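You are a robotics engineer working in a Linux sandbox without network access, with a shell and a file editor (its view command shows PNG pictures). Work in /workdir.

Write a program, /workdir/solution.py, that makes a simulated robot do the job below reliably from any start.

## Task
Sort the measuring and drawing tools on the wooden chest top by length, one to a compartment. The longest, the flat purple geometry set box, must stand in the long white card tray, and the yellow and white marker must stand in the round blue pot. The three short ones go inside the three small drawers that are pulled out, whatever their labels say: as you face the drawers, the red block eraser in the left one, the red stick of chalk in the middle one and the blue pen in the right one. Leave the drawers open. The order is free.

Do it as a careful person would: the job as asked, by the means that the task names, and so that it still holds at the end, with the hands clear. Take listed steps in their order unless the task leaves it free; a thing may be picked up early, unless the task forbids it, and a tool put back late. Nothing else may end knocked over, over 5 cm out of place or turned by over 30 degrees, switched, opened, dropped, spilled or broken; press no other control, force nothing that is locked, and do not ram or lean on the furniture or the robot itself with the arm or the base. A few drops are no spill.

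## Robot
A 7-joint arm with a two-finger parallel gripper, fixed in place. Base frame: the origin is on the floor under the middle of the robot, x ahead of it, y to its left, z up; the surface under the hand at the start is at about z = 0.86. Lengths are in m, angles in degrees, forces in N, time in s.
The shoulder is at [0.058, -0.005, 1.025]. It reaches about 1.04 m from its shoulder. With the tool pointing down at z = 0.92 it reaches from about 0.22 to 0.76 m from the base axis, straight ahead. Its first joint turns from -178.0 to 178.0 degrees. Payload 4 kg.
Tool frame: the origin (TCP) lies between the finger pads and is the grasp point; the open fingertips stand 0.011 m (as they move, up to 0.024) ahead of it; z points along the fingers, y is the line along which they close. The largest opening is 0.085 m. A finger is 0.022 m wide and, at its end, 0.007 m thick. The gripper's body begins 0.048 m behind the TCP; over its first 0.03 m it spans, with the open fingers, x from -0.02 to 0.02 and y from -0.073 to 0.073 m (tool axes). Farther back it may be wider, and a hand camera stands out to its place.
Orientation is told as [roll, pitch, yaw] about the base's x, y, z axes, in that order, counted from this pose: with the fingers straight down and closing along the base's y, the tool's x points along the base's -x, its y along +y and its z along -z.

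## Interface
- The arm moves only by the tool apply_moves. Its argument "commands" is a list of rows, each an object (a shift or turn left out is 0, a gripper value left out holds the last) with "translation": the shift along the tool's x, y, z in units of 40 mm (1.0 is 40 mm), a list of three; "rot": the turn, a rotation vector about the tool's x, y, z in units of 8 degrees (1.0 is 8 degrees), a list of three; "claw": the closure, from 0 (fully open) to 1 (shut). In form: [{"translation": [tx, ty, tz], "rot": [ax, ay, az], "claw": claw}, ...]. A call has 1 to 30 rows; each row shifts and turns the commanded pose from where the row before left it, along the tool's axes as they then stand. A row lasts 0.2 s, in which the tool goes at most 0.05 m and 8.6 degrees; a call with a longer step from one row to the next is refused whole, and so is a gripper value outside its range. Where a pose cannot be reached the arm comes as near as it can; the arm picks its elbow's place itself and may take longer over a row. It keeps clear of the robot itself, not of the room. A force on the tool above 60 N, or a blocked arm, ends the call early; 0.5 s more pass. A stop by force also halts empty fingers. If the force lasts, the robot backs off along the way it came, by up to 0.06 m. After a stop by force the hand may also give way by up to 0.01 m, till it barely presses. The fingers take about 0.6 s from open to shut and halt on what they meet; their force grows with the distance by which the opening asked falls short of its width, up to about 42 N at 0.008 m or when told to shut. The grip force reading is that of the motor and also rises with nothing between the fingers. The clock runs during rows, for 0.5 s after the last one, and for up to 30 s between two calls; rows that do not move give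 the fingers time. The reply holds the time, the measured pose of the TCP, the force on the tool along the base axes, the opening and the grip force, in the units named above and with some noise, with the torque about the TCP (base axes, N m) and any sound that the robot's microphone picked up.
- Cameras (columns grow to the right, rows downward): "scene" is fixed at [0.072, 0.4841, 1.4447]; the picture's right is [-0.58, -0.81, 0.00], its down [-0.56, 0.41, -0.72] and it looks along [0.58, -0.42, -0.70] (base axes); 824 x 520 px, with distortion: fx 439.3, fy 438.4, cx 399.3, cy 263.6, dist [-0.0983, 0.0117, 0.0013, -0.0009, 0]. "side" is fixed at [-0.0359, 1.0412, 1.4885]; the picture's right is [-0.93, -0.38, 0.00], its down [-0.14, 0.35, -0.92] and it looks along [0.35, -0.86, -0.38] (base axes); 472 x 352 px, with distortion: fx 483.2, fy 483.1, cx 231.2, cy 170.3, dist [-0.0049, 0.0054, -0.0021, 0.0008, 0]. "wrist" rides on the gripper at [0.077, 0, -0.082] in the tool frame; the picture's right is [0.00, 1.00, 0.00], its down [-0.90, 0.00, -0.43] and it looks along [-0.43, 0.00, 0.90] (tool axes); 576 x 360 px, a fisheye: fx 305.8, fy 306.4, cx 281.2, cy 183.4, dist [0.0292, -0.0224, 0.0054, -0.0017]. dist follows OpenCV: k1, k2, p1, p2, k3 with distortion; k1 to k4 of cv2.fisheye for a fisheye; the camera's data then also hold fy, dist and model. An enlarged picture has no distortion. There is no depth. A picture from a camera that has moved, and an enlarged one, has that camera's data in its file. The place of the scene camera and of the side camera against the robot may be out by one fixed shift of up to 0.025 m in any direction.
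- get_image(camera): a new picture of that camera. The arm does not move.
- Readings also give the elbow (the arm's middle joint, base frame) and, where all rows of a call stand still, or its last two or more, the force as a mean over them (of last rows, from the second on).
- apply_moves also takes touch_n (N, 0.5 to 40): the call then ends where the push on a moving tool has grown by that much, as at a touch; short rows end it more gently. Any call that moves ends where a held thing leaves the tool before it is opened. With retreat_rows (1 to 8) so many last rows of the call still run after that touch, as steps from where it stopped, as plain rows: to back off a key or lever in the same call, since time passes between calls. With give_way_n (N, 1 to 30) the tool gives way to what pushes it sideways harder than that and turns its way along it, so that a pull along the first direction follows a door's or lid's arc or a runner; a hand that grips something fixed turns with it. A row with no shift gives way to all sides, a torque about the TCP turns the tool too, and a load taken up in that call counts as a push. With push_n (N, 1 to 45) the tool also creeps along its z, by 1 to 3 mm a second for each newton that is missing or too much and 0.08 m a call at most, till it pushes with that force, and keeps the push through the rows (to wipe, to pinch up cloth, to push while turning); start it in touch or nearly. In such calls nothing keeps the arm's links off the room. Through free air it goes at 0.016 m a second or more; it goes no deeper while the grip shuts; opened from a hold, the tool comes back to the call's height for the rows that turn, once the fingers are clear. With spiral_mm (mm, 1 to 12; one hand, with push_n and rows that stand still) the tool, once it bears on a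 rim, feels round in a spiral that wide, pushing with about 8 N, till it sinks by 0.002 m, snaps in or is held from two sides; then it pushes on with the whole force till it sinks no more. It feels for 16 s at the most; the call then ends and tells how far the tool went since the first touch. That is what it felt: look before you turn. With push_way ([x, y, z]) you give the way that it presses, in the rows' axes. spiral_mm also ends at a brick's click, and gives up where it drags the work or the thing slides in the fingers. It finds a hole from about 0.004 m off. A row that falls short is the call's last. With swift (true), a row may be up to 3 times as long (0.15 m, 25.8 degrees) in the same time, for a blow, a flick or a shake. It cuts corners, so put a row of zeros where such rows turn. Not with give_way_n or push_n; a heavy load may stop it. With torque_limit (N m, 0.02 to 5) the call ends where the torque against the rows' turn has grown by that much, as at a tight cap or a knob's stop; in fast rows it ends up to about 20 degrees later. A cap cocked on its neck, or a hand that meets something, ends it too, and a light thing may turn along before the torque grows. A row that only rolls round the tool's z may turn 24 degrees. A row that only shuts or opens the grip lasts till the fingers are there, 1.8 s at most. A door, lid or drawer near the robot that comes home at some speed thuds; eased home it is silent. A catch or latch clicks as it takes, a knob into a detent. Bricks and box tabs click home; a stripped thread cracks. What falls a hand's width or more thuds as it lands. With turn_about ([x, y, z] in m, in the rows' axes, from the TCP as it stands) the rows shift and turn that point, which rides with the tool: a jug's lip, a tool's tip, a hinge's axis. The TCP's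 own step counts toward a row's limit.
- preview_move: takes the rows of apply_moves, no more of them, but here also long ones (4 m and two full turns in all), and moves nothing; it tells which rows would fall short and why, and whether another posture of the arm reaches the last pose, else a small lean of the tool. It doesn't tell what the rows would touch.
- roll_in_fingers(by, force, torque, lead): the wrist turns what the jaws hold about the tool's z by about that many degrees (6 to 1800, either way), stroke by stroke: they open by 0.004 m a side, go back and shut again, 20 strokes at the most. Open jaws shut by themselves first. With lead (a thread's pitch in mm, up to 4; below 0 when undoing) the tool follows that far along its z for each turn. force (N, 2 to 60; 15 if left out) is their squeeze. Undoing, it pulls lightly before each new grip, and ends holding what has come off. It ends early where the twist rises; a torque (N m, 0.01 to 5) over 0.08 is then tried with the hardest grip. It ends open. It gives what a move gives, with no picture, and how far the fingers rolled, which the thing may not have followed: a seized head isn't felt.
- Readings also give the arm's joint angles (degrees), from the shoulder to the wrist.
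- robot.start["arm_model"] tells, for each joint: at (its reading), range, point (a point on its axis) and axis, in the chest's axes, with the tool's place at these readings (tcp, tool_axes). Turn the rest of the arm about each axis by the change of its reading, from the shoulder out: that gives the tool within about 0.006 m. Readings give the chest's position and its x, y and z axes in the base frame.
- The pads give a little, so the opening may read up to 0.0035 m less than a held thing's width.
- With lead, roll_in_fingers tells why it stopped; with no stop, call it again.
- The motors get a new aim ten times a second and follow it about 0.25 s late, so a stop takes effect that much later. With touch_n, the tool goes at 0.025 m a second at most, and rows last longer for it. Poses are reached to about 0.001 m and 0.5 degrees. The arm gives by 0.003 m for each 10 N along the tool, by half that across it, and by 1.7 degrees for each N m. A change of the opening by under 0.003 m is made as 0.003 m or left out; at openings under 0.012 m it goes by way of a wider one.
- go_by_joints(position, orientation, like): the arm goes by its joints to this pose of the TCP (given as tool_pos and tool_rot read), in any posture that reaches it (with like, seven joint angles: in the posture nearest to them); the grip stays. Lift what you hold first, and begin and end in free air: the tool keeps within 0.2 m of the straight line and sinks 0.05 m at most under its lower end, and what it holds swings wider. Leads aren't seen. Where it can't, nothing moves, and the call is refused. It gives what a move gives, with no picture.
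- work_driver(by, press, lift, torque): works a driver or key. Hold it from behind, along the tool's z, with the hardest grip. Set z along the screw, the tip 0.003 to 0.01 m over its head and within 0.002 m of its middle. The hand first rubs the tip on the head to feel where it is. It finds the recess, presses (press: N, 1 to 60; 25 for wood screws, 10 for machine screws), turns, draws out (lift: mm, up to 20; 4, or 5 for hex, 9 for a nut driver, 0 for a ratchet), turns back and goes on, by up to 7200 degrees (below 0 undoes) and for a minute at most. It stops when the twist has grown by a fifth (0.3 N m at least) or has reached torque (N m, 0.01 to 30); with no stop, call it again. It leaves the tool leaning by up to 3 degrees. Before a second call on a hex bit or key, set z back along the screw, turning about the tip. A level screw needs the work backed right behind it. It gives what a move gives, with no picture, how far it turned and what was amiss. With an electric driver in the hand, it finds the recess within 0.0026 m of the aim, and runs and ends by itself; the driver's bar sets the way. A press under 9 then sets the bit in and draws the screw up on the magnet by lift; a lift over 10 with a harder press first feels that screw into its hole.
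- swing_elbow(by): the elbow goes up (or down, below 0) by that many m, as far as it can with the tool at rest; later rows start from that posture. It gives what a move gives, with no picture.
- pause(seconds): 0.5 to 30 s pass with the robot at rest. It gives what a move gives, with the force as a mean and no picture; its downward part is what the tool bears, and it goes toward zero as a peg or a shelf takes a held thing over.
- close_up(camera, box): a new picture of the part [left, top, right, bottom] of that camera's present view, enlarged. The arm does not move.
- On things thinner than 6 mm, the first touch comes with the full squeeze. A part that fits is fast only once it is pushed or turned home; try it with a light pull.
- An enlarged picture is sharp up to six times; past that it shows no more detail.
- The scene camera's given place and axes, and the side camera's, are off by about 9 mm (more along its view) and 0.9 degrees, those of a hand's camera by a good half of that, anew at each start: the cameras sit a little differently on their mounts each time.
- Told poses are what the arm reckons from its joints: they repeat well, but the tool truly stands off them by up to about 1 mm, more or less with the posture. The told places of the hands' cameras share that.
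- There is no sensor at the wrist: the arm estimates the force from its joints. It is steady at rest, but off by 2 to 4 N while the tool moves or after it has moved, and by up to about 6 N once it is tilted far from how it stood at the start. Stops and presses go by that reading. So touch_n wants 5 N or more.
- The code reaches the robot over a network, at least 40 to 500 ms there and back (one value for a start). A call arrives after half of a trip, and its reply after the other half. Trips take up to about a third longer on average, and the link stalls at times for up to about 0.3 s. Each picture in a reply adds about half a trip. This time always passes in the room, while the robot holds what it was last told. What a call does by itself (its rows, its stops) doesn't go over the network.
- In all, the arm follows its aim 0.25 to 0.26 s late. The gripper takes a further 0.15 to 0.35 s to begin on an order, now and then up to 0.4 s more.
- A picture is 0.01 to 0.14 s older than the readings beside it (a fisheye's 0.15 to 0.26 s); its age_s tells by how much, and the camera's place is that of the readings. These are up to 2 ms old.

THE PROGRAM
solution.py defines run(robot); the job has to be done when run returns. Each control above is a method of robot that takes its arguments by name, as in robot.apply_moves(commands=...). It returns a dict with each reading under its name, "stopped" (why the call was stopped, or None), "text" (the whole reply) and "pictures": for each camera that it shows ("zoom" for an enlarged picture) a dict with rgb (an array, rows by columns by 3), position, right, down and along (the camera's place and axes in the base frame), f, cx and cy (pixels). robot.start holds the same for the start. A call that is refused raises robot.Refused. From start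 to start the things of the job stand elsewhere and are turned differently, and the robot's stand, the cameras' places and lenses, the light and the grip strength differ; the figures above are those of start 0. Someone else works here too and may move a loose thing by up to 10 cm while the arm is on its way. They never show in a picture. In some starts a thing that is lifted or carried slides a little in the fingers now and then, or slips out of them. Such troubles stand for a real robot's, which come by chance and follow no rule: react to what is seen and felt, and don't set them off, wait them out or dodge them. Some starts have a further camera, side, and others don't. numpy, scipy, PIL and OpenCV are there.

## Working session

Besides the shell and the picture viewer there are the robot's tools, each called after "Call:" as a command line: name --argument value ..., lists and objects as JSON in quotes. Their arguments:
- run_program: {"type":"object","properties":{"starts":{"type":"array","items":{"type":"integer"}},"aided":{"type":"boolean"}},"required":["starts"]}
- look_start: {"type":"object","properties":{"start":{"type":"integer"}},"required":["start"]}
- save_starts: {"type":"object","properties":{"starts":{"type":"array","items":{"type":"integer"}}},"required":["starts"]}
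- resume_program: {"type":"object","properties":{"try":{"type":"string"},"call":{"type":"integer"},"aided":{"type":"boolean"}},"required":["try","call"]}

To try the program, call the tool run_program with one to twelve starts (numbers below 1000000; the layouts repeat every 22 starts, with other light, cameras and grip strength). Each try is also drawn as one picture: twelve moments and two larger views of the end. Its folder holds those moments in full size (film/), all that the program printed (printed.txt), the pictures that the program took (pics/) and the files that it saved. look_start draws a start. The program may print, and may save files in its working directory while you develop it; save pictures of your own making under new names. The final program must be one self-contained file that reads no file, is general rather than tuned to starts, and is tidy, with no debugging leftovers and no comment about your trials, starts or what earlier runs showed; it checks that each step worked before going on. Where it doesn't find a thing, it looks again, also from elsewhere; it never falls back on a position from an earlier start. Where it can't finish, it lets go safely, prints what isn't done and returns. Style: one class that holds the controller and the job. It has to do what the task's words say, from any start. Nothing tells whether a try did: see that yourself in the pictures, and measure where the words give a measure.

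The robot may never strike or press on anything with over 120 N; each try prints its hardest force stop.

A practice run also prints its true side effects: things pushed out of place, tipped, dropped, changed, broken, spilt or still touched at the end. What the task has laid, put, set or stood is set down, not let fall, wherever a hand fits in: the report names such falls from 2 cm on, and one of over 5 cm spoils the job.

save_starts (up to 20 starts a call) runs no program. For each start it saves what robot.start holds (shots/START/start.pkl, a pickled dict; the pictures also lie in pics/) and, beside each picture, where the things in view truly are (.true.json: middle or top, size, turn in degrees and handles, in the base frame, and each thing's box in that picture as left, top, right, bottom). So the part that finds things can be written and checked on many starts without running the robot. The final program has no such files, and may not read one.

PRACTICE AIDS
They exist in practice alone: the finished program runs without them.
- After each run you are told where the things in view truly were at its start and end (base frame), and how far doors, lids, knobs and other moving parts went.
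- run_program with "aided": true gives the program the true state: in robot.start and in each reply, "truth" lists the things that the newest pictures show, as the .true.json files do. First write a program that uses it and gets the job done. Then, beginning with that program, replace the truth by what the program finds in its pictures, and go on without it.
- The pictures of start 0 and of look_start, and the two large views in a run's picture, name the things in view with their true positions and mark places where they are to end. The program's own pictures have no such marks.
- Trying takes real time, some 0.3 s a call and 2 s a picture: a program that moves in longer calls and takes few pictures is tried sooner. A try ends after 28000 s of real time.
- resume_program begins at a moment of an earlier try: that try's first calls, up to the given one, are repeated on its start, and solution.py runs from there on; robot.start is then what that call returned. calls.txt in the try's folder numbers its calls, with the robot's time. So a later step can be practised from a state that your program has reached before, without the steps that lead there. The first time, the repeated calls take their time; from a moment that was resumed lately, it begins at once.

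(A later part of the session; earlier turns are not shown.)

View /workdir/runs/032_start306/film.png

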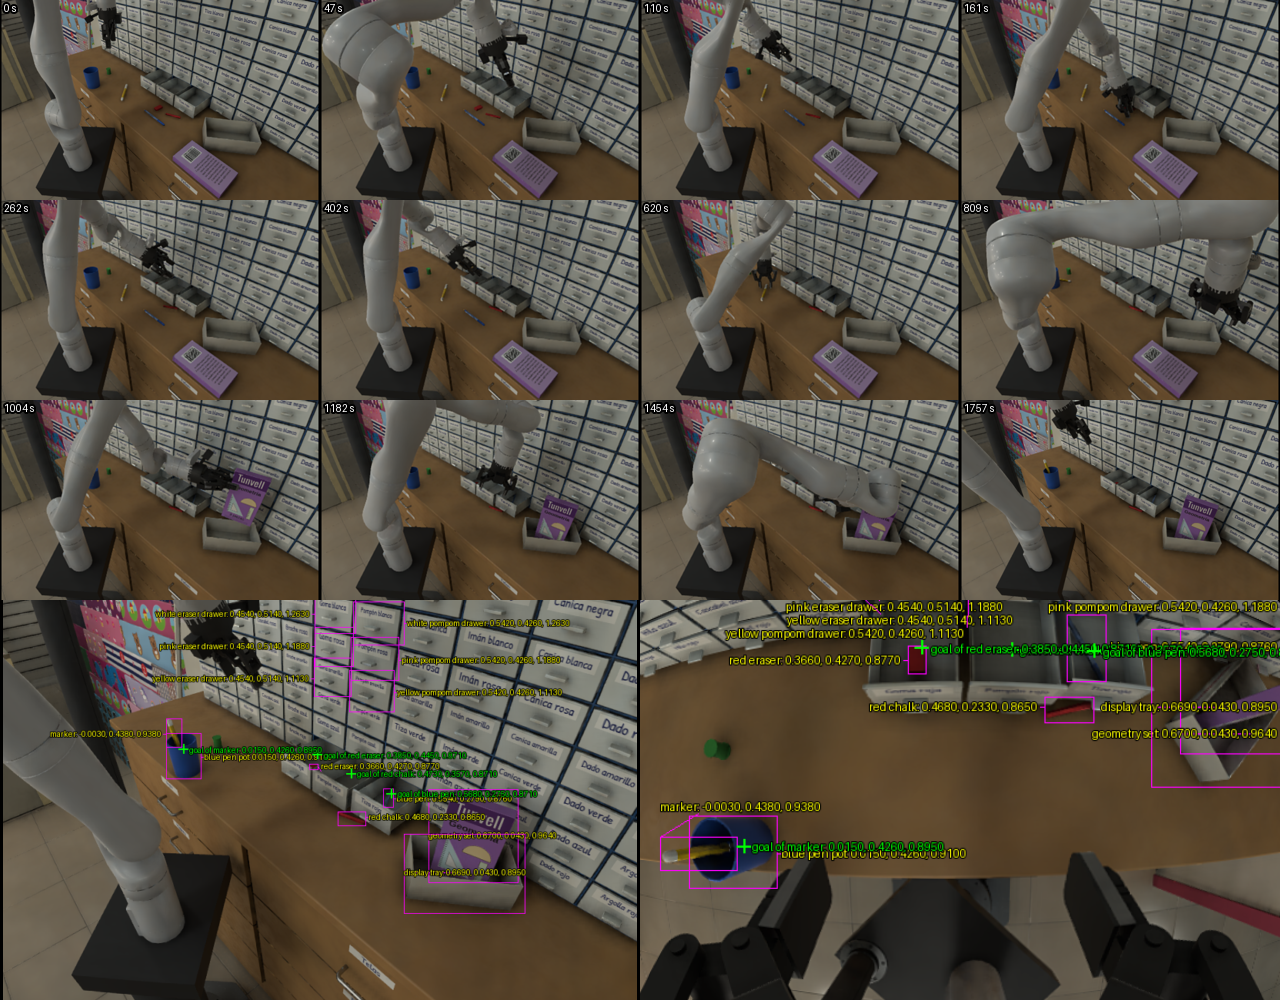

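```bash
cd /workdir && cat src/a_head.py
```

```text
"""Sorts five measuring and drawing tools into a tray, a pot and three open drawers.

Poses are 4 x 4 matrices in the base frame; lengths are in m and angles in degrees.
A thing's frame lies at its middle, with x along its length and z up as it rests.
The chest's frame lies on its top, at the foot of the drawer wall and in the middle
of the three open drawers: x points into the wall, y to the left and z up.
"""
import itertools
from types import SimpleNamespace

import cv2
import numpy as np
from scipy import ndimage
from scipy.optimize import least_squares, minimize
from scipy.spatial.transform import Rotation

BOX, MARKER, PEN, CHALK, ERASER = "geometry set", "marker", "pen", "chalk", "eraser"
TRAY, POT, REEL = "tray", "pot", "thread reel"
SIZE = {BOX: np.array([0.2, 0.11, 0.025]), TRAY: np.array([0.2, 0.11, 0.07]),
        POT: np.array([0.08, 0.08, 0.1]), REEL: np.array([0.028, 0.028, 0.036]),
        MARKER: np.array([0.15, 0.013, 0.012]), PEN: np.array([0.14, 0.009, 0.009]),
        CHALK: np.array([0.07, 0.01, 0.01]), ERASER: np.array([0.04, 0.022, 0.011])}
COLOUR = {BOX: "purple", MARKER: "yellow", PEN: "blue", CHALK: "red", ERASER: "red",
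          TRAY: "grey", POT: "blue", REEL: "green"}
THIN = (ERASER, CHALK, PEN, MARKER)
TOOLS = (*THIN, BOX)
DRAWER_OF = {ERASER: 1, CHALK: 0, PEN: -1}  # columns to the left of the middle drawer
HOLDER_OF = {BOX: TRAY, MARKER: POT}
HOLDER_FLOOR, HOLDER_WALL = 0.004, 0.005
SQUEEZE = {BOX: 0.004, MARKER: 0.008, PEN: 0.007, CHALK: 0.005, ERASER: 0.017}  # firm, but not crushing
PEN_BODY = 0.13  # its length less the point
OVERHANG = 0.038  # how far the box must stand out over the edge for a finger to get under it
PULL_OPENING = 0.06  # the spread of the fingertips that slide it there
ATTEMPTS, ROUNDS = 8, 3

# The furniture, in the chest's frame.
TOP_HEIGHT, FRONT_EDGE, TOP_HALF_LENGTH = 0.86, -0.352, 0.75
COLUMN, ROW, FIRST_SHELF = 0.125, 0.075, 0.0025
DRAWER_FRONT, DRAWER_BACK, DRAWER_WIDTH = -0.12, 0.043, 0.1
DRAWER_FLOOR, DRAWER_RIM, DRAWER_PLATE = 0.01, 0.074, 0.007
HANDLE_REACH = 0.019

# The robot.
MAX_OPENING, PAD_HALF_WIDTH = 0.085, 0.011
EASY_REACH = 0.72
ROW_SHIFT, ROW_TURN = 0.04, 8.0
ELBOW_UP = ((-110, -38, -140, 0, -175, -175, -175), (115, 110, 140, 175, 175, 175, 175))  # the joints' ranges in use
MAST = (-0.055, 0.18)  # where the post of the scene camera stands
CAMERA_PLACE, CAMERA_PITCH = (0.077, 0.0, -0.082), -25.5
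DOWN = np.diag([-1.0, 1.0, -1.0, 1.0])

CORNERS = np.array(list(itertools.product((-0.5, 0.5), repeat=3)))
inverse = np.linalg.inv
norm = np.linalg.norm


# ---------------------------------------------------------------- geometry

def shift(x=0.0, y=0.0, z=0.0):
    pose = np.eye(4)
    pose[:3, 3] = x, y, z
    return pose


def turn(axes, angles):
    pose = np.eye(4)
    pose[:3, :3] = Rotation.from_euler(axes, angles, degrees=True).as_matrix()
    return pose


def transform(pose, points):
    return np.asarray(points, float) @ pose[:3, :3].T + pose[:3, 3]


def heading(vector):
    return np.degrees(np.arctan2(vector[1], vector[0]))


def roll_pitch_yaw(pose):
    yaw = heading(pose[:3, 0])
    rest = turn("z", -yaw) @ pose
    return [float(angle) for angle in (heading((rest[1, 1], -rest[1, 2])), heading((rest[0, 0], -rest[2, 0])), yaw)]


def difference(a, b):
    """The shift and the rotation vector from pose a to pose b, along a's axes."""
    step = inverse(a) @ b
    return step[:3, 3], Rotation.from_matrix(step[:3, :3]).as_rotvec(degrees=True)


def subdivide(poses, length, angle):
    """The path through the poses, in steps of at most that length and angle."""
    path = [poses[0]]
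    for a, b in zip(poses, poses[1:]):
        offset, rotation = difference(a, b)
        count = int(np.ceil(max(norm(offset) / length, norm(rotation) / angle, 1e-6)))
        for part in np.arange(1, count + 1) / count:
            step = shift(*(offset * part))
            step[:3, :3] = Rotation.from_rotvec(rotation * part, degrees=True).as_matrix()
            path.append(a @ step)
    return path


def lowest(name, pose):
    return transform(pose, CORNERS * SIZE[name])[:, 2].min()


def solid(pose, size, radius=0.0, wall=None):
    """A cuboid; radius rounds its upright edges and wall makes a tube of it."""
    return SimpleNamespace(into=inverse(pose), half=np.asarray(size) / 2, radius=radius, wall=wall)


def slab(frame, xs, ys, zs, wall=None):
    spans = np.array([xs, ys, zs])
    return solid(frame @ shift(*spans.mean(1)), spans[:, 1] - spans[:, 0], wall=wall)


def outside(a, b):
    """The signed distance from the overlap of two shapes that cross at right angles."""
    return np.hypot(np.maximum(a, 0), np.maximum(b, 0)) + np.minimum(np.maximum(a, b), 0)


def clearance(centres, radii, solids):
    """The least gap between each set of balls and the solids."""
    least = np.full(centres.shape[:-2], np.inf)
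    for body in solids:
        gap = np.abs(transform(body.into, centres)) - body.half
        flat = outside(gap[..., 0] + body.radius, gap[..., 1] + body.radius) - body.radius
        if body.wall:
            flat = np.abs(flat + body.wall / 2) - body.wall / 2
        least = np.minimum(least, (outside(flat, gap[..., 2]) - radii).min(-1))
    return least


def carry_balls(poses, balls):
    poses = np.asarray(poses)
    return balls[:, :3] @ poses[:, :3, :3].transpose(0, 2, 1) + poses[:, None, :3, 3]


def tip_reach(opening):
    """How far the fingertips stand ahead of the TCP."""
    return np.sqrt(0.057 ** 2 - (opening / 2 - 0.0063) ** 2) - 0.033


def fingertips(yaw, tilt, opening):
    """The tool's pose, so turned and tilted, with its fingertips standing on the origin."""
    rise = PAD_HALF_WIDTH * abs(np.sin(np.radians(tilt)))
    return shift(z=rise) @ turn("ZY", (yaw, -tilt)) @ shift(z=tip_reach(opening)) @ DOWN


def hand_balls(opening):
    """Balls (x, y, z, radius) that fill the hand and its cameras, in the tool frame."""
    pad, tip = opening / 2, tip_reach(opening)
    swing = np.radians(39 - 46 * opening / MAX_OPENING)
    knuckle = (0.031 + 0.03 * np.cos(swing), -0.0855 + 0.03 * np.sin(swing))
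    outer, inner = (pad + 0.023, tip - 0.054), (pad + 0.008, tip - 0.045)
    links = [((0.0075, pad + 0.0035, tip - 0.0035, 0.0035), (0.005, pad + 0.007, tip - 0.036, 0.007), 6),
             ((0.006, *inner, 0.008), (0.006, *outer, 0.009), 3),
             ((0.007, *outer, 0.009), (0.007, *knuckle, 0.009), 4),
             ((0.012, *inner, 0.008), (0.012, 0.013, -0.075, 0.008), 5),
             ((0.0, 0.008, -0.068, 0.02), (0.0, 0.024, -0.068, 0.02), 2),
             ((0.012, 0.018, -0.09, 0.022), (0.012, 0.018, -0.09, 0.022), 1)]
    quarter = np.vstack([np.linspace(*link) for link in links])
    body = [(0, 0, z, 0.041) for z in (-0.115, -0.145, -0.18, -0.215, -0.25)]
    plug = [(-0.049, y, z, 0.013) for y in (-0.01, 0.01) for z in (-0.099, -0.113, -0.127)]
    camera = [(0.083, y, -0.1, 0.021) for y in (-0.012, 0.012)] + [(0.055, 0, -0.12, 0.018)]
    module = [(0.06, y, -0.152, 0.021) for y in (-0.033, 0, 0.033)]
    mirrored = [quarter * (x, y, 1, 1) for x in (-1, 1) for y in (-1, 1)]
    return np.unique(np.vstack(mirrored + [body, plug, camera, module]), axis=0)


def thing_balls(name, pose):
    size = SIZE[name]
    radius = size[2] / 2
    grids = [np.linspace(radius - side / 2, side / 2 - radius, round(side / size[2])) for side in size]
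    balls = [(*point, radius) for point in transform(pose, list(itertools.product(*grids)))]
    if name in (BOX, ERASER):
        balls += [(*point, 0.0) for point in transform(pose, CORNERS * size)]
    return np.array(balls)


def along(point, direction):
    """The pose at the point whose x points that way and whose y is level."""
    rise = heading((norm(direction[:2]), direction[2]))
    return shift(*point) @ turn("ZY", (heading(direction), -rise))


def poised(name, frame, yaw, pitch):
    """The thing's pose, so turned, with its lowest point at the frame's height; the box is on edge."""
    stance = turn("ZYX", (yaw, pitch, 90 if name == BOX else 0))
    return frame @ shift(z=-lowest(name, stance)) @ stance


def tightness(room):
    """The cost of passing with so little room."""
    return 3 * max(0.0, 1 - room / 0.015) ** 2


def dip(heights):
    """How far each row of the tool's heights sinks below both its ends, and below the tall things' tops."""
    return np.minimum(heights[..., [0, -1]].min(-1), TOP_HEIGHT + 0.16) - heights.min(-1)


def grip_width(name, in_hand):
    return np.abs(in_hand[1, :3]) @ SIZE[name]


def pinch(name, offset, tilt, cost, skew=0):
    """A grip on a thin thing, with the fingertips just over its underside.

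    A grip holds the tool's pose in the thing's frame, the gap that the thing needs between
    the fingers, and its pose in the tool frame once they have shut. Skewed pads turn the
    thing into line as they shut; at a right angle they take it by its ends.
    """
    length, width, height = SIZE[name]
    lean, twist = np.radians([abs(tilt), abs(skew)])
    depth = (height / 2 - 0.001 - PAD_HALF_WIDTH * np.sin(lean)) / np.cos(lean)
    tool = turn("y", -tilt) @ DOWN @ shift(z=depth - tip_reach(length if skew == 90 else width))
    if skew == 90:
        pose = turn("z", skew) @ shift(offset) @ tool
        return SimpleNamespace(pose=pose, gap=length, in_hand=inverse(pose), cost=cost)
    return SimpleNamespace(pose=shift(offset) @ turn("z", skew) @ tool, in_hand=inverse(shift(offset) @ tool),
                           gap=(width + 2 * PAD_HALF_WIDTH * np.sin(twist)) / np.cos(twist), cost=cost)


def edge_grip(x, y, angle, cost):
    """A grip on the box, with the pads on its two faces at (x, y)."""
    pose = shift(x, y) @ turn("ZX", (-angle, 90)) @ shift(z=-0.01)
    return SimpleNamespace(pose=pose, gap=SIZE[BOX][2], in_hand=inverse(pose), cost=cost)


def good_grips(name):
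    """Grips with which the thing can go straight into its compartment, the best one first."""
    if name == BOX:
        return [edge_grip(0.04, 0.037, angle, angle / 20) for angle in (0, 12, 25)]
    offsets, tilts = {ERASER: ((0,), (12, 4, 20, 30)),
                      CHALK: ((0, -0.012), (12, 4, 20, 30)),
                      PEN: ((-0.01, -0.02, -0.03, 0), (32, 26, 20, 15)),
                      MARKER: ((-0.04, -0.05), (30, 40, 20, 10, 0))}[name]
    return [pinch(name, offset, tilt, 20 * abs(offset - offsets[0]) + abs(tilt - tilts[0]) / 15)
            for offset in offsets for tilt in tilts]


def other_grips(name):
    """Grips for a thing that is hard to get at; it may have to be laid aside and taken anew."""
    if name == BOX:
        sides = [(x, 0.037, angle) for x in (0.02, 0.05, 0.08) for angle in (-20, 0, 20, 40)]
        ends = [(0.082, y, angle) for y in (0, 0.035) for angle in (60, 90, 120)]
        return [edge_grip(*spot, 2 + 10 * spot[0]) for spot in sides + ends]
    length = SIZE[name][0]
    grips = [pinch(name, part * length, tilt, 2 + 3 * abs(part) + abs(tilt - 15) / 30 + abs(skew) / 60, skew)
             for part in np.linspace(-0.39, 0.39, 7) for tilt in (-30, -15, 0, 15, 30, 45, 60)
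             for skew in ((0,) if name == ERASER or tilt > 30 else (0, -30, 30, -50, 50))]
    if length < MAX_OPENING:
        grips += [pinch(name, offset, tilt, 2 + 100 * abs(offset) + abs(tilt) / 40, 90)
                  for offset in (0, -0.005, 0.005) for tilt in range(-45, 46, 15)]
    return grips
```

```bash
cd /workdir && cat src/e_job.py
```

```text
    # ------------------------------------------------------------ picking up

    def lies_flat(self, name):
        pose = self.things[name]
        return pose[2, 3] < TOP_HEIGHT + 0.032 and np.abs(pose[2, :3]).max() > 0.999

    def sides_of(self, name):
        """The frames in which a grip on the thing can be placed, and their costs."""
        pose = self.things[name]
        if name == BOX:
            return [(pose @ turn("xz", (x, z)), z / 60) for x in (0, 180) for z in (0, 180)]
        level = along(pose[:3, 3], pose[:3, 1 if name == ERASER and abs(pose[2, 0]) > 0.9 else 0])
        level[2, 3] += lowest(name, pose) - lowest(name, level)
        rolls = (0, -90, 90, 180) if name != ERASER and abs(level[2, 0]) > 0.4 else (0,)
        return [(level @ turn("zx", (z, roll)), abs(roll) / 180) for z in (0, 180) for roll in rolls]

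    def can_move(self, name, moves):
        """Whether the thing gets no tighter against anything in these moves than it is now."""
        pose, body = self.things[name], thing_balls(name, np.eye(4))
        return (self.hand_room([pose, *moves @ pose], body, (name,))
                > min(0.003, self.hand_room([pose], body, (name,)) - 0.003))

    def lifts(self, name):
        """Shifts that take the thing up; best toward the middle of the top, and out from under a handle."""
        inward = np.clip(-0.24 - (inverse(self.chest) @ self.things[name])[0, 3], -0.04, 0.06) * self.chest[:3, 0]
        for first, rise, last in ((0, 0.02, 1), (0, 0.02, 0.5), (0, 0.02, 0), (0.7, 0.004, 1)):
            lift = np.array([np.eye(4), shift(*inward[:2] * first, rise), shift(*inward[:2] * last, 0.09)])
            if self.can_move(name, lift):
                yield lift

    def grasp_plans(self, name, grips):
        """Ways to take the thing with one of these grips: each has a hover pose, a grasp and a lift."""
        lifts = np.reshape(list(self.lifts(name)), (-1, 3, 4, 4))
        for (side, side_cost), grip in itertools.product(self.sides_of(name), grips):
            grasp, in_hand = side @ grip.pose, grip.in_hand
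            if name != BOX and not self.lies_flat(name):
                deeper = shift(z=np.clip(transform(grasp, (0, 0, 0.035))[2] - TOP_HEIGHT, 0, 0.007))
                grasp, in_hand = grasp @ deeper, inverse(deeper) @ in_hand
            hover, deepest = grasp @ shift(z=-0.08), grasp @ shift(z=0.005 if name == BOX else 0)
            hand = hand_balls(grip_width(name, in_hand))
            room = min(self.hand_room([grasp], hand, (name,)), self.hand_room([hover], hand_balls(MAX_OPENING)))
            if room < 0.001:
                continue
            for lift in lifts @ grasp:
                if self.hand_room(lift, hand, (name,)) > min(0.008, room - 0.001):
                    break
            else:
                continue
            for opening in np.unique(np.minimum(grip.gap + np.array([0.012, 0.022, 0.034]), MAX_OPENING))[::-1]:
                least = min(room, self.hand_room([hover, deepest], hand_balls(opening), (name,)))
                if least > 0.001:
                    cost = side_cost + grip.cost + tightness(least) + tightness((opening - grip.gap) / 2)
                    yield SimpleNamespace(poses=[hover, *lift], in_hand=in_hand, opening=opening, cost=cost)
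                if least >= min(room, 0.015):
                    break

    def best_grasp(self, name, grips):
        """The best way to take the thing, with an eye on the way to its compartment."""
        plans = list(self.grasp_plans(name, grips))
        if not plans:
            return None
        puts = sorted(self.put_plans(name, good_grips(name)[0].in_hand, self.home_paths(name)),
                      key=lambda plan: plan.cost + self.random.random())[:16]
        onward = [(track[0], plan.cost + cost) for plan in puts
                  for track, cost in zip(*self.postures_for(plan.poses)) if cost < np.inf]
        return self.choose(plans, 24, [np.array(column) for column in zip(*onward)])

    def touch_down(self, pose, leeway):
        """Goes down to a surface that is expected at the pose, and stops on it. A held thing may give way."""
        self.glide(shift(z=leeway) @ pose, step=0.005, touch_n=9)
        if not self.feel(shift(z=-0.014) @ pose) and not self.held:
            raise RuntimeError("no surface was felt")

    def pick(self, name):
        """Takes the thing; if the fingers cannot get round it, it is shifted instead."""
        plan = self.best_grasp(name, good_grips(name))
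        pull = self.choose(self.pull_plans()) if plan is None and name == BOX and self.lies_flat(BOX) else None
        if not (plan or pull) or name in THIN and plan.cost > 2:
            plan = self.best_grasp(name, good_grips(name) + other_grips(name))
        if plan:
            self.grasp(name, plan)
        elif pull:
            self.pull_to_edge(pull)
        else:
            self.push_clear(name, self.choose(self.push_plans(name)))

    def grasp(self, name, plan):
        self.travel(plan, f"take the {name}")
        self.set_opening(plan.opening)
        seen, (_, grasp, *lift), width = self.confirm(name), plan.poses, grip_width(name, plan.in_hand)
        if name in THIN and self.lies_flat(name):
            growth = tip_reach(width) - tip_reach(plan.opening) + 0.001
            self.touch_down(shift(z=-growth) @ seen @ inverse(self.things[name]) @ grasp, 0.005)
            self.glide(shift(z=growth) @ self.aim)
            self.things[name] = seen
        else:
            self.glide(grasp, step=0.005, touch_n=9)
        self.confirm(name)
        self.set_opening(width - SQUEEZE[name])
        self.in_hand, self.bumped = plan.in_hand, False
        if not self.grips(name):
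            self.set_opening(plan.opening)
            raise RuntimeError(f"the fingers missed the {name}")
        self.held = name
        self.leave(*[pose @ inverse(grasp) @ self.aim for pose in lift])

    def pull_plans(self):
        """Ways to slide the flat box with two fingertips until a long side stands out over the edge."""
        box = inverse(self.chest) @ self.things[BOX]
        start = self.chest @ shift(*box[:3, 3]) @ turn("z", heading(box[:3, 0]) % 180 - 90)
        for aside in np.arange(-0.36, 0.37, 0.03):
            goal = self.chest @ shift(FRONT_EDGE + SIZE[BOX][1] / 2 - OVERHANG, box[1, 3] + aside, box[2, 3])
            if not self.can_move(BOX, [goal @ inverse(start)]):
                continue
            end = goal @ inverse(start) @ self.things[BOX]
            grasp = max((end @ turn("x", x) @ good_grips(BOX)[0].pose for x in (0, 180)),
                        key=lambda pose: pose[:3, 2] @ self.chest[:3, 0])
            cost = 15 * abs(aside) + self.postures_for([grasp @ shift(z=-0.08), grasp])[1].min()
            for yaw, tilt in itertools.product(range(0, 360, 45), (0, 25, 45)):
                press = shift(0.03, 0, SIZE[BOX][2] / 2) @ fingertips(yaw, tilt, PULL_OPENING)
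                poses = [shift(z=0.07) @ start @ press, start @ press, goal @ press, shift(z=0.07) @ goal @ press]
                room = self.hand_room(poses, hand_balls(PULL_OPENING), (BOX,)) if cost < np.inf else 0
                if room > 0.002:
                    yield SimpleNamespace(poses=poses, end=end,
                                          cost=cost + tightness(room) + tilt / 25 + (yaw % 180 > 0))

    def pull_to_edge(self, plan):
        self.travel(plan, f"slide the {BOX} to the edge")
        _, start, goal, _ = plan.poses
        self.set_opening(PULL_OPENING)
        self.confirm(BOX)
        self.touch_down(start, 0.006)
        self.confirm(BOX)
        self.send(self.rows_through([goal @ inverse(start) @ self.aim], 0.003),
                  push_n=12, push_way=(-self.aim[2, :3]).tolist())
        self.trail = [shift(z=0.08) @ self.tool]
        self.back_out()
        self.set_opening(MAX_OPENING)
        self.has_moved(BOX, plan.end)

    def push_plans(self, name):
        """Ways to push the thing with shut fingers to where it has more room."""
        pose, body = self.things[name], thing_balls(name, np.eye(4))
        axis = pose[:3, np.abs(pose[2, :2]).argmin()]
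        for way, length in itertools.product(heading(axis) + np.arange(0, 360, 90), (0.04, 0.068)):
            frame = shift(*pose[:3, 3]) @ turn("z", way)
            move, back = shift(*frame[:3, 0] * length), shift(*frame[:3, 0] * -0.012)
            end = move @ pose
            if (inverse(self.chest) @ end)[0, 3] < FRONT_EDGE + 0.05 or not self.can_move(name, [move]):
                continue
            cost = 5 * norm(end[:2, 3]) + tightness(max(0, self.hand_room([end], body, (name,))) / 5)
            corners = transform(inverse(frame) @ pose, CORNERS * SIZE[name])
            x, _, z = corners[corners[:, 0].argmin()]
            behind = frame @ shift(x - PAD_HALF_WIDTH, 0, max(z - 0.012, corners[:, 2].min() + 0.003))
            for yaw, tilt in itertools.product(range(0, 360, 90), (0, -25, 25, 45)):
                touch = behind @ fingertips(yaw, tilt, 0)
                poses = [shift(z=0.1) @ back @ touch, back @ touch, move @ touch, shift(z=0.1) @ back @ move @ touch]
                room = self.hand_room(poses, hand_balls(0), (name,))
                if min(room, self.hand_room(poses[:2], hand_balls(0))) > 0.001:
                    yield SimpleNamespace(poses=poses, end=end, cost=cost + tightness(room) / 2 + abs(tilt) / 50)

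    def push_clear(self, name, plan):
        self.travel(plan, f"take or shift the {name}")
        self.confirm(name)
        self.set_opening(0)
        self.glide(*plan.poses[1:3], step=0.005, touch_n=9)
        self.leave(plan.poses[3])
        self.set_opening(MAX_OPENING)
        self.has_moved(name, plan.end)

    # ------------------------------------------------------------ putting down

    def drawer_paths(self, name):
        drawer = self.chest @ shift(y=DRAWER_OF[name] * COLUMN)
        over = DRAWER_RIM + 0.016
        if name == PEN:  # longer than the drawer's mouth, it goes in slantwise with its far end low
            stages = ((-0.21, over, 8), (-0.106, over, 14), (-0.068, 0.057, 14), (-0.038, 0.049, 2),
                      (-0.036, DRAWER_FLOOR, 0))
            for side, pitch in itertools.product((-1, 1), range(-7, 16)):
                yield [poised(name, drawer @ shift(x, side * 0.0115, z), side * 24, pitch + slant)
                       for x, z, slant in stages], abs(pitch) / 15
        else:
            for x, pitch in itertools.product((-0.07, -0.062, -0.054), range(-20, 26, 5)):
                stages = ((-0.19, over), (x - 0.012, over), (x, 0.05), (x, DRAWER_FLOOR))
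                yield [poised(name, drawer @ shift(x, 0, z), 0, pitch) for x, z in stages], abs(pitch) / 15

    def holder_paths(self, name):
        holder = HOLDER_OF[name]
        depth = SIZE[holder][2]
        floor = self.things[holder] @ shift(z=HOLDER_FLOOR - depth / 2)
        if name == MARKER:
            ends = [(floor @ shift(z=0.001) @ turn("ZY", (yaw, 80)) @ shift(-SIZE[name][0] / 2), 0)
                    for yaw in range(0, 360, 15)]
        else:
            ends = [(poised(name, floor @ shift(x), side + yaw, pitch), abs(yaw) / 50 + 10 * abs(x) + 3 * (pitch > 0))
                    for x in (0, -0.02, 0.02) for side in (0, 180) for yaw in range(-36, 37, 12) for pitch in (-90, 90)]
        return [([shift(z=depth + 0.025) @ end, end], cost) for end, cost in ends]

    def home_paths(self, name):
        """Paths of the thing that end with it on the floor of its compartment, and their costs."""
        return self.drawer_paths(name) if name in DRAWER_OF else self.holder_paths(name)

    def spare_paths(self, name):
        """Paths that end with the thing on the free top, where it is easy to take again."""
        here = transform(inverse(self.chest), self.tool[:3, 3])[1]
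        pitches = (0, 90, 180, 270) if name == BOX else (0, -10, 10, 20)
        for y, yaw, pitch in itertools.product(np.arange(-0.5, 0.51, 0.06), (-90, -45, 45, 90), pitches):
            end = poised(name, self.chest @ shift(-0.255, y), yaw, pitch)
            room = self.hand_room([end], thing_balls(name, np.eye(4)))
            if room > 0.01:
                yield [shift(z=0.08) @ end, end], 2 * abs(y - here) + tightness(room / 4) + abs(pitch) % 90 / 5

    def put_plans(self, name, in_hand, paths):
        """Ways to bring the thing down one of the paths, let go of it and get out again."""
        width = grip_width(name, in_hand)
        release = width + (0.025 if name == BOX else 0.011)
        loaded, empty = np.vstack([hand_balls(width), thing_balls(name, in_hand)]), hand_balls(release)
        for path, cost in paths:
            poses = [pose @ inverse(in_hand) for pose in path]
            away = poses[-1] @ shift(z=-0.08)
            if name in DRAWER_OF:
                away = shift(z=0.09) @ poses[-1] @ shift(z=-0.03)
            room = self.hand_room([poses[-1], away], empty, (name,))
            if room > -0.001:
                room = min(room, self.hand_room(poses, loaded, (name,)))
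            if room > (-0.001 if name in DRAWER_OF else 0.003):
                yield SimpleNamespace(poses=[*poses, away], release=release, cost=cost + tightness(room))

    def put(self, paths, leeway):
        """Sets the held thing down at the end of one of the paths, unless none of them can be taken."""
        name, paths = self.held, list(paths)
        for _ in range(3):
            plan = self.choose(self.put_plans(name, self.in_hand, paths), 20)
            if plan is None:
                return False
            self.travel(plan, f"put the {name} down")
            view = self.look()
            if name != BOX or self.box_slide(view) < 0.007:
                break
        self.check_scene()
        *way, end, away = plan.poses[1:]
        if way:
            self.glide(way[0], step=0.015)
            self.glide(*way[1:], step=0.005, touch_n=9)
        self.touch_down(end, leeway)
        if name == BOX and (self.box_slide(self.look()) > 0.03 or TRAY in self.unsure):
            raise RuntimeError(f"the {name} did not come down as it should")
        self.let_go()
        self.set_opening(plan.release)
        self.leave(away)
        self.set_opening(MAX_OPENING)
        return True

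    def put_home(self):
        """A thin thing that was bumped may have turned between the pads, and has to be taken anew."""
        return not (self.bumped and self.held in THIN) and self.put(self.home_paths(self.held), 0.016)

    def lay_aside(self):
        return self.put(self.spare_paths(self.held), 0.05)

    # ------------------------------------------------------------ the job

    def is_sorted(self, name):
        """Whether the thing was last seen lying in its drawer or standing in its holder."""
        if name == self.held or name in self.unsure or not {name, HOLDER_OF.get(name, name)} <= set(self.things):
            return False
        if name in DRAWER_OF:
            pose = inverse(self.chest @ shift(y=DRAWER_OF[name] * COLUMN)) @ self.things[name]
            top = transform(pose, CORNERS * SIZE[name])[:, 2].max()
            return pose[0, 3] > DRAWER_FRONT and abs(pose[1, 3]) < DRAWER_WIDTH / 2 and top < DRAWER_RIM - 0.01
        holder = HOLDER_OF[name]
        pose = inverse(self.things[holder]) @ self.things[name]
        if abs(pose[2, 0]) < (0.97 if name == BOX else 0.7) or pose[2, 3] > 0.08:
            return False
        at_rim = pose[:3, 3] + pose[:3, 0] * (SIZE[holder][2] / 2 - pose[2, 3]) / pose[2, 0]
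        return norm(at_rim[:2] / SIZE[holder][:2]) < 0.5

    def recover(self, name):
        """Gets the hand back into free air after a step that went wrong."""
        doubtful = HOLDER_OF.get(name) if self.held else name
        if doubtful in self.things:
            self.unsure.add(doubtful)
        self.back_out()
        if self.held and not self.grips(self.held):
            self.let_go()
        if not self.held:
            self.set_opening(MAX_OPENING)

    def sort(self, name):
        """Works on the thing until it is seen in its compartment, or the attempts are used up."""
        for _ in range(ATTEMPTS):
            try:
                self.clear_doubts(name, HOLDER_OF.get(name))
                if self.is_sorted(name):
                    return
                if not self.held:
                    self.pick(name)
                if self.held and not (self.put_home() or self.lay_aside()):
                    raise RuntimeError(f"there is no clear way to put the {name} down")
            except RuntimeError as trouble:
                print(f"Trying again: {trouble}.")
                self.recover(name)
                if name not in self.things:
                    return
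        self.free_hand()

    def free_hand(self):
        """Sets down what is still held: on a free spot, or else on whatever lies below."""
        try:
            if self.held:
                self.unsure.clear()
                self.lay_aside()
        except RuntimeError:
            self.recover(self.held)
        if self.held:
            self.send(self.rows_through([shift(z=-0.3) @ self.aim], 0.004), touch_n=7)
            self.let_go()
            self.set_opening(self.opening + 0.012)
            self.back_out()
            self.set_opening(MAX_OPENING)

    def do_job(self):
        try:
            views = self.find_chest()
        except RuntimeError as trouble:
            print(f"Nothing is sorted: {trouble}.")
            return
        for name in SIZE:
            if self.locate(name, views) and name in TOOLS and not self.lies_flat(name):
                self.doubt(name)
        for _ in range(ROUNDS):
            left = [name for name in TOOLS if not self.is_sorted(name)]
            if not left:
                break
            for name in left:
                self.sort(name)
            self.survey()
        self.views_of(((-0.25, inverse(self.chest)[1, 3], 0), 0.45))
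        for name in TOOLS:
            if not self.is_sorted(name):
                print(f"Not done: the {name} was not seen in its compartment.")
```

```bash
cd /workdir && cat src/c_arm.py
```

```text
class Sorter:
    """The controller and the job. A step that fails raises RuntimeError and is tried anew."""

    def __init__(self, robot):
        self.robot = robot
        self.random = np.random.default_rng(0)
        model = robot.start["arm_model"]
        mount = shift(*robot.start["chest position"])
        mount[:3, :3] = np.array(robot.start["chest axes"]).T
        self.model_joints = np.array(model["at"])
        self.limits = np.clip(np.array(model["range"]).T, *ELBOW_UP)
        self.pivots = transform(mount, model["point"])
        self.axes = np.array(model["axis"]) @ mount[:3, :3].T
        self.axes /= norm(self.axes, axis=1, keepdims=True)
        self.read(robot.start)
        self.model_tool = self.aim = self.tool
        self.mounting = np.eye(4)  # the hand camera's true pose against its told one
        self.gains = white_balance(robot.start["pictures"]["wrist"]["rgb"])
        self.chest = None  # the chest's frame
        self.things = {}  # the pose in which each thing was last seen
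        self.unsure = set()  # the things that may no longer be there
        self.stayed = dict.fromkeys(SIZE, 0)  # how often each was then found in the same place
        self.unknown = []  # solids round the space that has not been seen yet
        self.trail = []  # the poses by which the tool came in from free air
        self.came_by = []  # the last postures of the arm's routes, the latest first
        self.held = None  # the name of the thing in the hand
        self.in_hand = None  # its pose in the tool frame
        self.bumped = False  # whether it has touched something since it was taken

    # ------------------------------------------------------------ controls

    def read(self, reply):
        self.tool = shift(*reply["tool_pos"]) @ turn("xyz", reply["tool_rot"]) @ DOWN
        self.joints = np.array(reply["joint angles"])
        self.opening = min(reply["gripper_width"], MAX_OPENING)
        return reply["stopped"]

    def send(self, rows, **options):
        """Runs the rows and tells why they were stopped, if they were."""
        for first in range(0, len(rows), 30):
            stopped = self.read(self.robot.apply_moves(commands=rows[first:first + 30], **options))
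            if stopped:
                self.aim, self.bumped = self.tool, True
                return stopped
        return None

    def rows_through(self, poses, step):
        path = subdivide([self.aim, *poses], step, min(6.0, 400 * step))
        steps = [difference(a, b) for a, b in zip(path, path[1:])]
        self.aim = poses[-1]
        self.trail += path
        return [{"translation": (offset / ROW_SHIFT).tolist(), "rot": (rotation / ROW_TURN).tolist()}
                for offset, rotation in steps]

    def glide(self, *poses, step=0.02, **options):
        """Goes through the poses in straight lines; it must get to the last one."""
        stopped = self.send(self.rows_through(poses, step), **options)
        self.check_grip()
        offset, rotation = difference(self.tool, poses[-1])
        if stopped or norm(offset) > 0.008 or norm(rotation) > 4:
            self.aim = self.tool
            raise RuntimeError(f"a move fell short ({stopped or 'out of reach'})")

    def feel(self, pose, force=7.0, step=0.0015):
        """Creeps toward the pose and tells whether it touched something."""
        stopped = self.send(self.rows_through([pose], step), touch_n=force)
        self.check_grip()
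        return bool(stopped)

    def set_opening(self, opening):
        self.send([{"claw": float(np.clip(1 - opening / MAX_OPENING, 0, 1))}])

    def leave(self, *poses):
        """Glides out into free air; after a mishap, the way out is onward and not back."""
        try:
            self.glide(*poses, step=0.012)
        finally:
            self.trail = [poses[-1]]

    def back_out(self):
        """Returns to free air the way the tool came in."""
        self.aim = self.tool
        if self.trail:
            here = np.argmin([norm(pose[:3, 3] - self.tool[:3, 3]) // 0.004 for pose in self.trail])
            for way in (self.trail[here::-1], self.trail[:1]):
                if not self.send(self.rows_through(way, 0.005), touch_n=15):
                    break
        self.trail = []

    def grips(self, name):
        return 0.0015 - SQUEEZE[name] < self.opening - grip_width(name, self.in_hand) < 0.005

    def has_moved(self, name, pose):
        """Notes that the thing has to be looked for near that pose."""
        self.things[name], self.stayed[name] = pose, 0
        self.unsure.add(name)

    def let_go(self):
        self.has_moved(self.held, self.tool @ self.in_hand)
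        self.held = None

    def check_grip(self):
        name = self.held
        if name and not self.grips(name):
            self.let_go()
            raise RuntimeError(f"the {name} slipped out of the fingers")

    # ------------------------------------------------------------ the arm's model

    def forward(self, joints):
        """The tool's poses, and the joints' pivots and axes, for rows of joint angles."""
        count = len(joints)
        pose = np.tile(np.eye(4), (count, 1, 1))
        pivots, axes = np.empty((2, count, 7, 3))
        for index, (pivot, axis) in enumerate(zip(self.pivots, self.axes)):
            pivots[:, index] = pose[:, :3, :3] @ pivot + pose[:, :3, 3]
            axes[:, index] = pose[:, :3, :3] @ axis
            angle = np.radians(joints[:, index] - self.model_joints[index])[:, None, None]
            cross = np.array([[0, -axis[2], axis[1]], [axis[2], 0, -axis[0]], [-axis[1], axis[0], 0]])
            step = np.tile(np.eye(4), (count, 1, 1))
            step[:, :3, :3] += np.sin(angle) * cross + (1 - np.cos(angle)) * (cross @ cross)
            step[:, :3, 3] = pivot - step[:, :3, :3] @ pivot
            pose = pose @ step
        return pose @ self.model_tool, pivots, axes

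    def solve(self, joints, pose, rounds):
        """Moves each row of joint angles toward the pose and tells which ones got there."""
        for _ in range(rounds):
            tools, pivots, axes = self.forward(joints)
            twist = Rotation.from_matrix(pose[:3, :3] @ tools[:, :3, :3].transpose(0, 2, 1))
            error = np.hstack([pose[:3, 3] - tools[:, :3, 3], 0.3 * twist.as_rotvec()])
            miss = norm(error, axis=1)
            if miss.max() < 0.0005:
                break
            columns = np.concatenate([np.cross(axes, tools[:, None, :3, 3] - pivots), 0.3 * axes], 2)
            normal = columns.transpose(0, 2, 1) @ columns + 0.0004 * np.eye(6)
            step = np.degrees(columns @ np.linalg.solve(normal, error[..., None]))[..., 0]
            step /= np.maximum(1, np.abs(step).max(1, keepdims=True) / 30)
            joints = np.clip(joints + step, self.limits[0] + 3, self.limits[1] - 3)
        return joints, miss < 0.001

    def strain(self, joints):
        """Grows near the joints' ends, with a stretched or low elbow and with a straight wrist."""
        room = np.minimum(joints - self.limits[0], self.limits[1] - joints)
        room = np.column_stack([room, np.abs(joints[:, 5]), joints[:, 3] - 10])
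        low_elbow = np.maximum(0, self.pivots[1, 2] + 0.25 - self.forward(joints)[1][:, 3, 2])
        return 3 * (np.maximum(0, 1 - room / 22) ** 2).sum(1) + 5 * low_elbow

    # ------------------------------------------------------------ what is in the way

    def floors(self):
        """The surfaces on which things rest."""
        return [slab(self.chest, (FRONT_EDGE, 0.3), (-1.0, 1.0), (-0.9, 0)),
                slab(self.chest, (DRAWER_FRONT, DRAWER_BACK), (-1.5 * COLUMN, 1.5 * COLUMN), (0, DRAWER_FLOOR))]

    def walls(self, without=()):
        """All that stands up from the floors."""
        chest, across = self.chest, (-1.0, 1.0)
        walls = [slab(chest, (-HANDLE_REACH, 0.3), across, (ROW + 0.02, 0.75)),
                 slab(chest, (0, 0.3), across, (ROW - 0.002, 0.75)),
                 slab(chest, (-HANDLE_REACH, 0.3), (1.5 * COLUMN, 1.0), (0, 0.75)),
                 slab(chest, (-HANDLE_REACH, 0.3), (-1.0, -1.5 * COLUMN), (0, 0.75)),
                 slab(chest, (FRONT_EDGE - 0.03, 0.3), across, (-0.9, -0.1)),
                 slab(chest, (-0.62, 0.3), (-1.0, -0.78), (-0.9, 1.5))]
        for column in DRAWER_OF.values():
            drawer, side = chest @ shift(y=column * COLUMN), DRAWER_WIDTH / 2 + 0.005
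            walls += [slab(drawer, (DRAWER_FRONT + 0.002, DRAWER_BACK + 0.005), (-side, side),
                           (0, DRAWER_RIM - 0.005), wall=0.005),
                      slab(drawer, (DRAWER_FRONT - HANDLE_REACH, DRAWER_FRONT), (-0.018, 0.018),
                           (0.02, 0.037))]
        walls.append(slab(chest, (DRAWER_FRONT, DRAWER_FRONT + DRAWER_PLATE),
                          (-1.5 * COLUMN, 1.5 * COLUMN), (0, DRAWER_RIM)))
        for name, pose in self.things.items():
            if name != self.held and name not in without:
                walls.append(solid(pose, SIZE[name], SIZE[POT][0] / 2 if name == POT else 0.0,
                                   HOLDER_WALL if name in (POT, TRAY) else None))
        return walls + self.unknown

    def load(self):
        """The balls of the hand as it is now, with what it holds."""
        balls = hand_balls(self.opening)
        return np.vstack([balls, thing_balls(self.held, self.in_hand)]) if self.held else balls

    def hand_room(self, poses, balls, without=()):
        """The least gap to the walls along the poses; below 0 where a floor is in the way."""
        centres = carry_balls(subdivide(poses, 0.012, 4), balls)
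        if clearance(centres, balls[:, 3], self.floors()).min() < -0.002:
            return -1.0
        return clearance(centres, balls[:, 3], self.walls(without)).min()

    def arm_room(self, joints, balls=None):
        """The least gap of the arm (and of these balls in its hand) for rows of joint angles."""
        tools, pivots, _ = self.forward(joints)
        shoulder, elbow, wrist = pivots[:, 1], pivots[:, 3], pivots[:, 5]
        upper = np.linspace(shoulder, elbow, 8, axis=1)
        lower = np.linspace(elbow, wrist, 7, axis=1)[:, 1:]
        solids = self.floors() + self.walls() + [solid(shift(*MAST, 1.2), (0.16, 0.16, 1.6), 0.08)]
        stand = [solid(shift(*self.pivots[0, :2], 0.87), (0.11, 0.11, 0.42), 0.055),
                 solid(shift(0.03, 0.03, 0.375), (0.3, 0.42, 0.75))]
        room = np.minimum(clearance(upper[:, 2:], 0.06, solids), clearance(lower, 0.058, solids + stand))
        if balls is not None:
            room = np.minimum(room, clearance(carry_balls(tools, balls), balls[:, 3], solids))
        else:
            balls = hand_balls(MAX_OPENING)
        balls = balls[balls[:, 3] > 0.01]
        centres = carry_balls(tools, balls)
        own = norm(centres[:, :, None] - upper[:, None], axis=3).min(2) - balls[:, 3] - 0.07
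        return np.minimum.reduce([room, own.min(1), clearance(centres, balls[:, 3] + 0.01, stand)])

    # ------------------------------------------------------------ planning

    def postures_for(self, poses):
        """Tracks of joint angles on which the tool follows the poses, and the cost of each."""
        seeds = self.random.uniform((-100, 0, -110, 30, -170, -100, -170),
                                    (100, 80, 110, 130, 170, 110, 170), (56, 7))
        seeds[:, 0] += heading(transform(poses[0], (0, 0, -0.3)))
        seeds[:12] = self.joints + self.random.normal(0, 20, (12, 7))
        seeds[0] = self.joints
        joints, reached = self.solve(np.clip(seeds, *self.limits), poses[0], 30)
        tracks = joints[reached][:, None]
        for pose in subdivide(poses, 0.04, 12)[1:]:
            if len(tracks):
                joints, reached = self.solve(tracks[:, -1], pose, 6)
                reached &= np.abs(joints - tracks[:, -1]).max(1) < 30
                tracks = np.concatenate([tracks, joints[:, None]], 1)[reached]
        if not len(tracks):
            return self.joints[None, None], np.array([np.inf])
        rows = tracks.reshape(-1, 7)
        room = self.arm_room(rows).reshape(len(tracks), -1).min(1)
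        costs = self.strain(rows).reshape(len(tracks), -1).max(1) + 25 * np.maximum(0, 0.04 - room)
        return tracks, np.where(room < 0.004, np.inf, costs)

    def choose(self, plans, tries=40, onward=None, limit=np.inf):
        """The cheapest plan whose poses the arm can follow, with the joint angles to start in, or None.

        onward holds postures for the step that comes next, and their costs.
        """
        weights = np.array([1, 1, 1, 1, 0.8, 0.8, 0.4]) / 120
        best = None
        for count, plan in enumerate(sorted(plans, key=lambda plan: plan.cost)):
            if plan.cost >= limit or count >= (tries if best else 5 * tries):
                break
            tracks, costs = self.postures_for(plan.poses)
            costs += plan.cost + norm((tracks[:, 0] - self.joints) * weights, axis=1) * (1 if self.held else 0.5)
            if onward:
                costs += (norm((tracks[:, -1:] - onward[0]) * weights, axis=2) + onward[1]).min(1)
            for index in np.argsort(costs)[:12]:
                if costs[index] < limit:
                    detour = 2.5 * (self.arm_room(np.linspace(self.joints, tracks[index, 0], 12)).min() < 0.004)
                    if costs[index] + detour < limit:
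                        best, limit, plan.joints = plan, costs[index] + detour, tracks[index, 0]
        return best

    def route_costs(self, routes, balls):
        """Routes should be short, clear and without a dip, and keep what is held low, over the top and in reach."""
        count = len(routes)
        joints = np.linspace(routes[:, :-1], routes[:, 1:], 7, endpoint=False, axis=2).reshape(count, -1, 7)
        joints = np.concatenate([joints, routes[:, -1:]], 1).reshape(-1, 7)
        room = self.arm_room(joints, balls).reshape(count, -1)
        tools = self.forward(joints)[0].reshape(count, -1, 4, 4)
        poses, heights = tools @ (self.in_hand if self.held else np.eye(4)), tools[..., 2, 3]
        costs = norm(np.diff(poses[..., 3], axis=1), axis=2).sum(1)
        costs += norm(np.abs(np.diff(routes, axis=1)).max(2), axis=1) / 150
        costs += 8 * np.maximum(0, 0.035 - room).sum(1) + 20 * np.maximum(0, dip(heights) - 0.01)
        costs += 0.1 * self.strain(routes[:, 1:-1].reshape(-1, 7)).reshape(count, -1).sum(1)
        if self.held:
            x, _, z = np.moveaxis(transform(inverse(self.chest), poses[..., :3, 3]), 2, 0)
            topple = 0.08 * np.abs(poses[..., :3, 2] @ self.chest[:3, 0]) * (self.held == BOX)
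            costs += 20 * np.maximum(0, FRONT_EDGE + 0.05 + 0.6 * z + topple - x).mean(1)
            costs += 20 * np.maximum(0, norm(poses[..., :2, 3], axis=2) - EASY_REACH).mean(1)
            costs += 8 * np.maximum(0, z - 0.12).mean(1)
        return costs

    def routes(self, goal, balls):
        """Ever longer routes to the goal; the last ones begin by going back the way the arm came."""
        straight = np.linspace(self.joints, goal, 5)
        if self.held not in HOLDER_OF:
            yield straight[[0, -1]]
        level, raised = straight.copy(), straight.copy()
        way = np.concatenate(difference(self.tool, self.forward(goal[None])[0][0]))
        for index in (1, 2, 3):
            level[index] = self.solve(straight[index, None], nudged(self.tool, way * index / 4), 20)[0]
        raised[1:-1, [1, 3]] = 15, 55
        coarse = balls[(balls[:, 3] > 0.013) | (balls[:, 3] == 0) | (np.arange(len(balls)) % 3 == 0)]
        blend = np.array([[0, 0, 0], [1, 0.5, 0.2], [0.5, 1, 0.5], [0.2, 0.5, 1], [0, 0, 0]])

        def improved(route, widest):
            routes = route[None]
            for spread in np.geomspace(widest, 2, 14):
                noise = self.random.normal(0, spread, (40, 3, 7)) * (self.random.random((40, 1, 7)) < 0.5)
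                varied = routes[self.random.integers(len(routes), size=40)] + blend @ noise
                varied[:, 1:-1] = np.clip(varied[:, 1:-1], self.limits[0] + 6, self.limits[1] - 6)
                routes = np.concatenate([routes, varied])
                routes = routes[np.argsort(self.route_costs(routes, coarse))[:4]]
            return routes

        low = (straight, level) * (3 if self.held == BOX else 1)
        for drafts, widest in ((low, 12), ((raised,), 15), ((straight, raised), 40)):
            routes = np.concatenate([improved(draft, widest) for draft in drafts])
            yield from routes[np.argsort(self.route_costs(routes, coarse))]
        for count in range(len(self.came_by)):
            yield [self.joints, *self.came_by[:count + 1], goal]

    def route_to(self, goal):
        """Postures that lead clear of everything to the goal; they lie close together where room is short."""
        balls = self.load()
        margin = min(0.018, self.arm_room(np.array([self.joints, goal]), balls).min() - 0.004)
        for route in self.routes(goal, balls):
            legs = [np.linspace(a, b, int(np.abs(b - a).max() / 1.5) + 2) for a, b in zip(route, route[1:])]
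            rooms = [self.arm_room(leg, balls).min() for leg in legs]
            if min(rooms) > margin and dip(self.forward(np.vstack(legs))[0][:, 2, 3]) < 0.04:
                return np.vstack([np.linspace(leg[0], leg[-1], 2 + len(leg) // (40 if room < 0.04 else 100))[1:]
                                  for leg, room in zip(legs, rooms)])
        raise RuntimeError("there is no clear route for the arm")

    def swing(self, goal, pose=None):
        """Goes straight to the joint angles; a leg that is refused is taken in two halves."""
        self.aim = self.forward(goal[None])[0][0] if pose is None else pose
        self.came_by = [self.joints, *self.came_by[:15]]
        try:
            stopped = self.read(self.robot.go_by_joints(
                position=self.aim[:3, 3].tolist(), orientation=roll_pitch_yaw(self.aim @ DOWN), like=goal.tolist()))
        except self.robot.Refused as refusal:
            stopped = str(refusal)
            if np.abs(goal - self.joints).max() > 20:
                self.swing((self.joints + goal) / 2)
                self.swing(goal, pose)
                return
        self.check_grip()
        if stopped or pose is None and np.abs(goal - self.joints).max() > 25:
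            raise RuntimeError(f"the arm left its route ({stopped or 'it took another posture'})")

    def travel(self, plan, purpose):
        """Brings the tool to the first pose of the plan."""
        if plan is None:
            raise RuntimeError(f"there is no clear way to {purpose}")
        self.trail = []
        for via in self.route_to(plan.joints)[:-1]:
            self.swing(via)
        self.swing(plan.joints, plan.poses[0])
```

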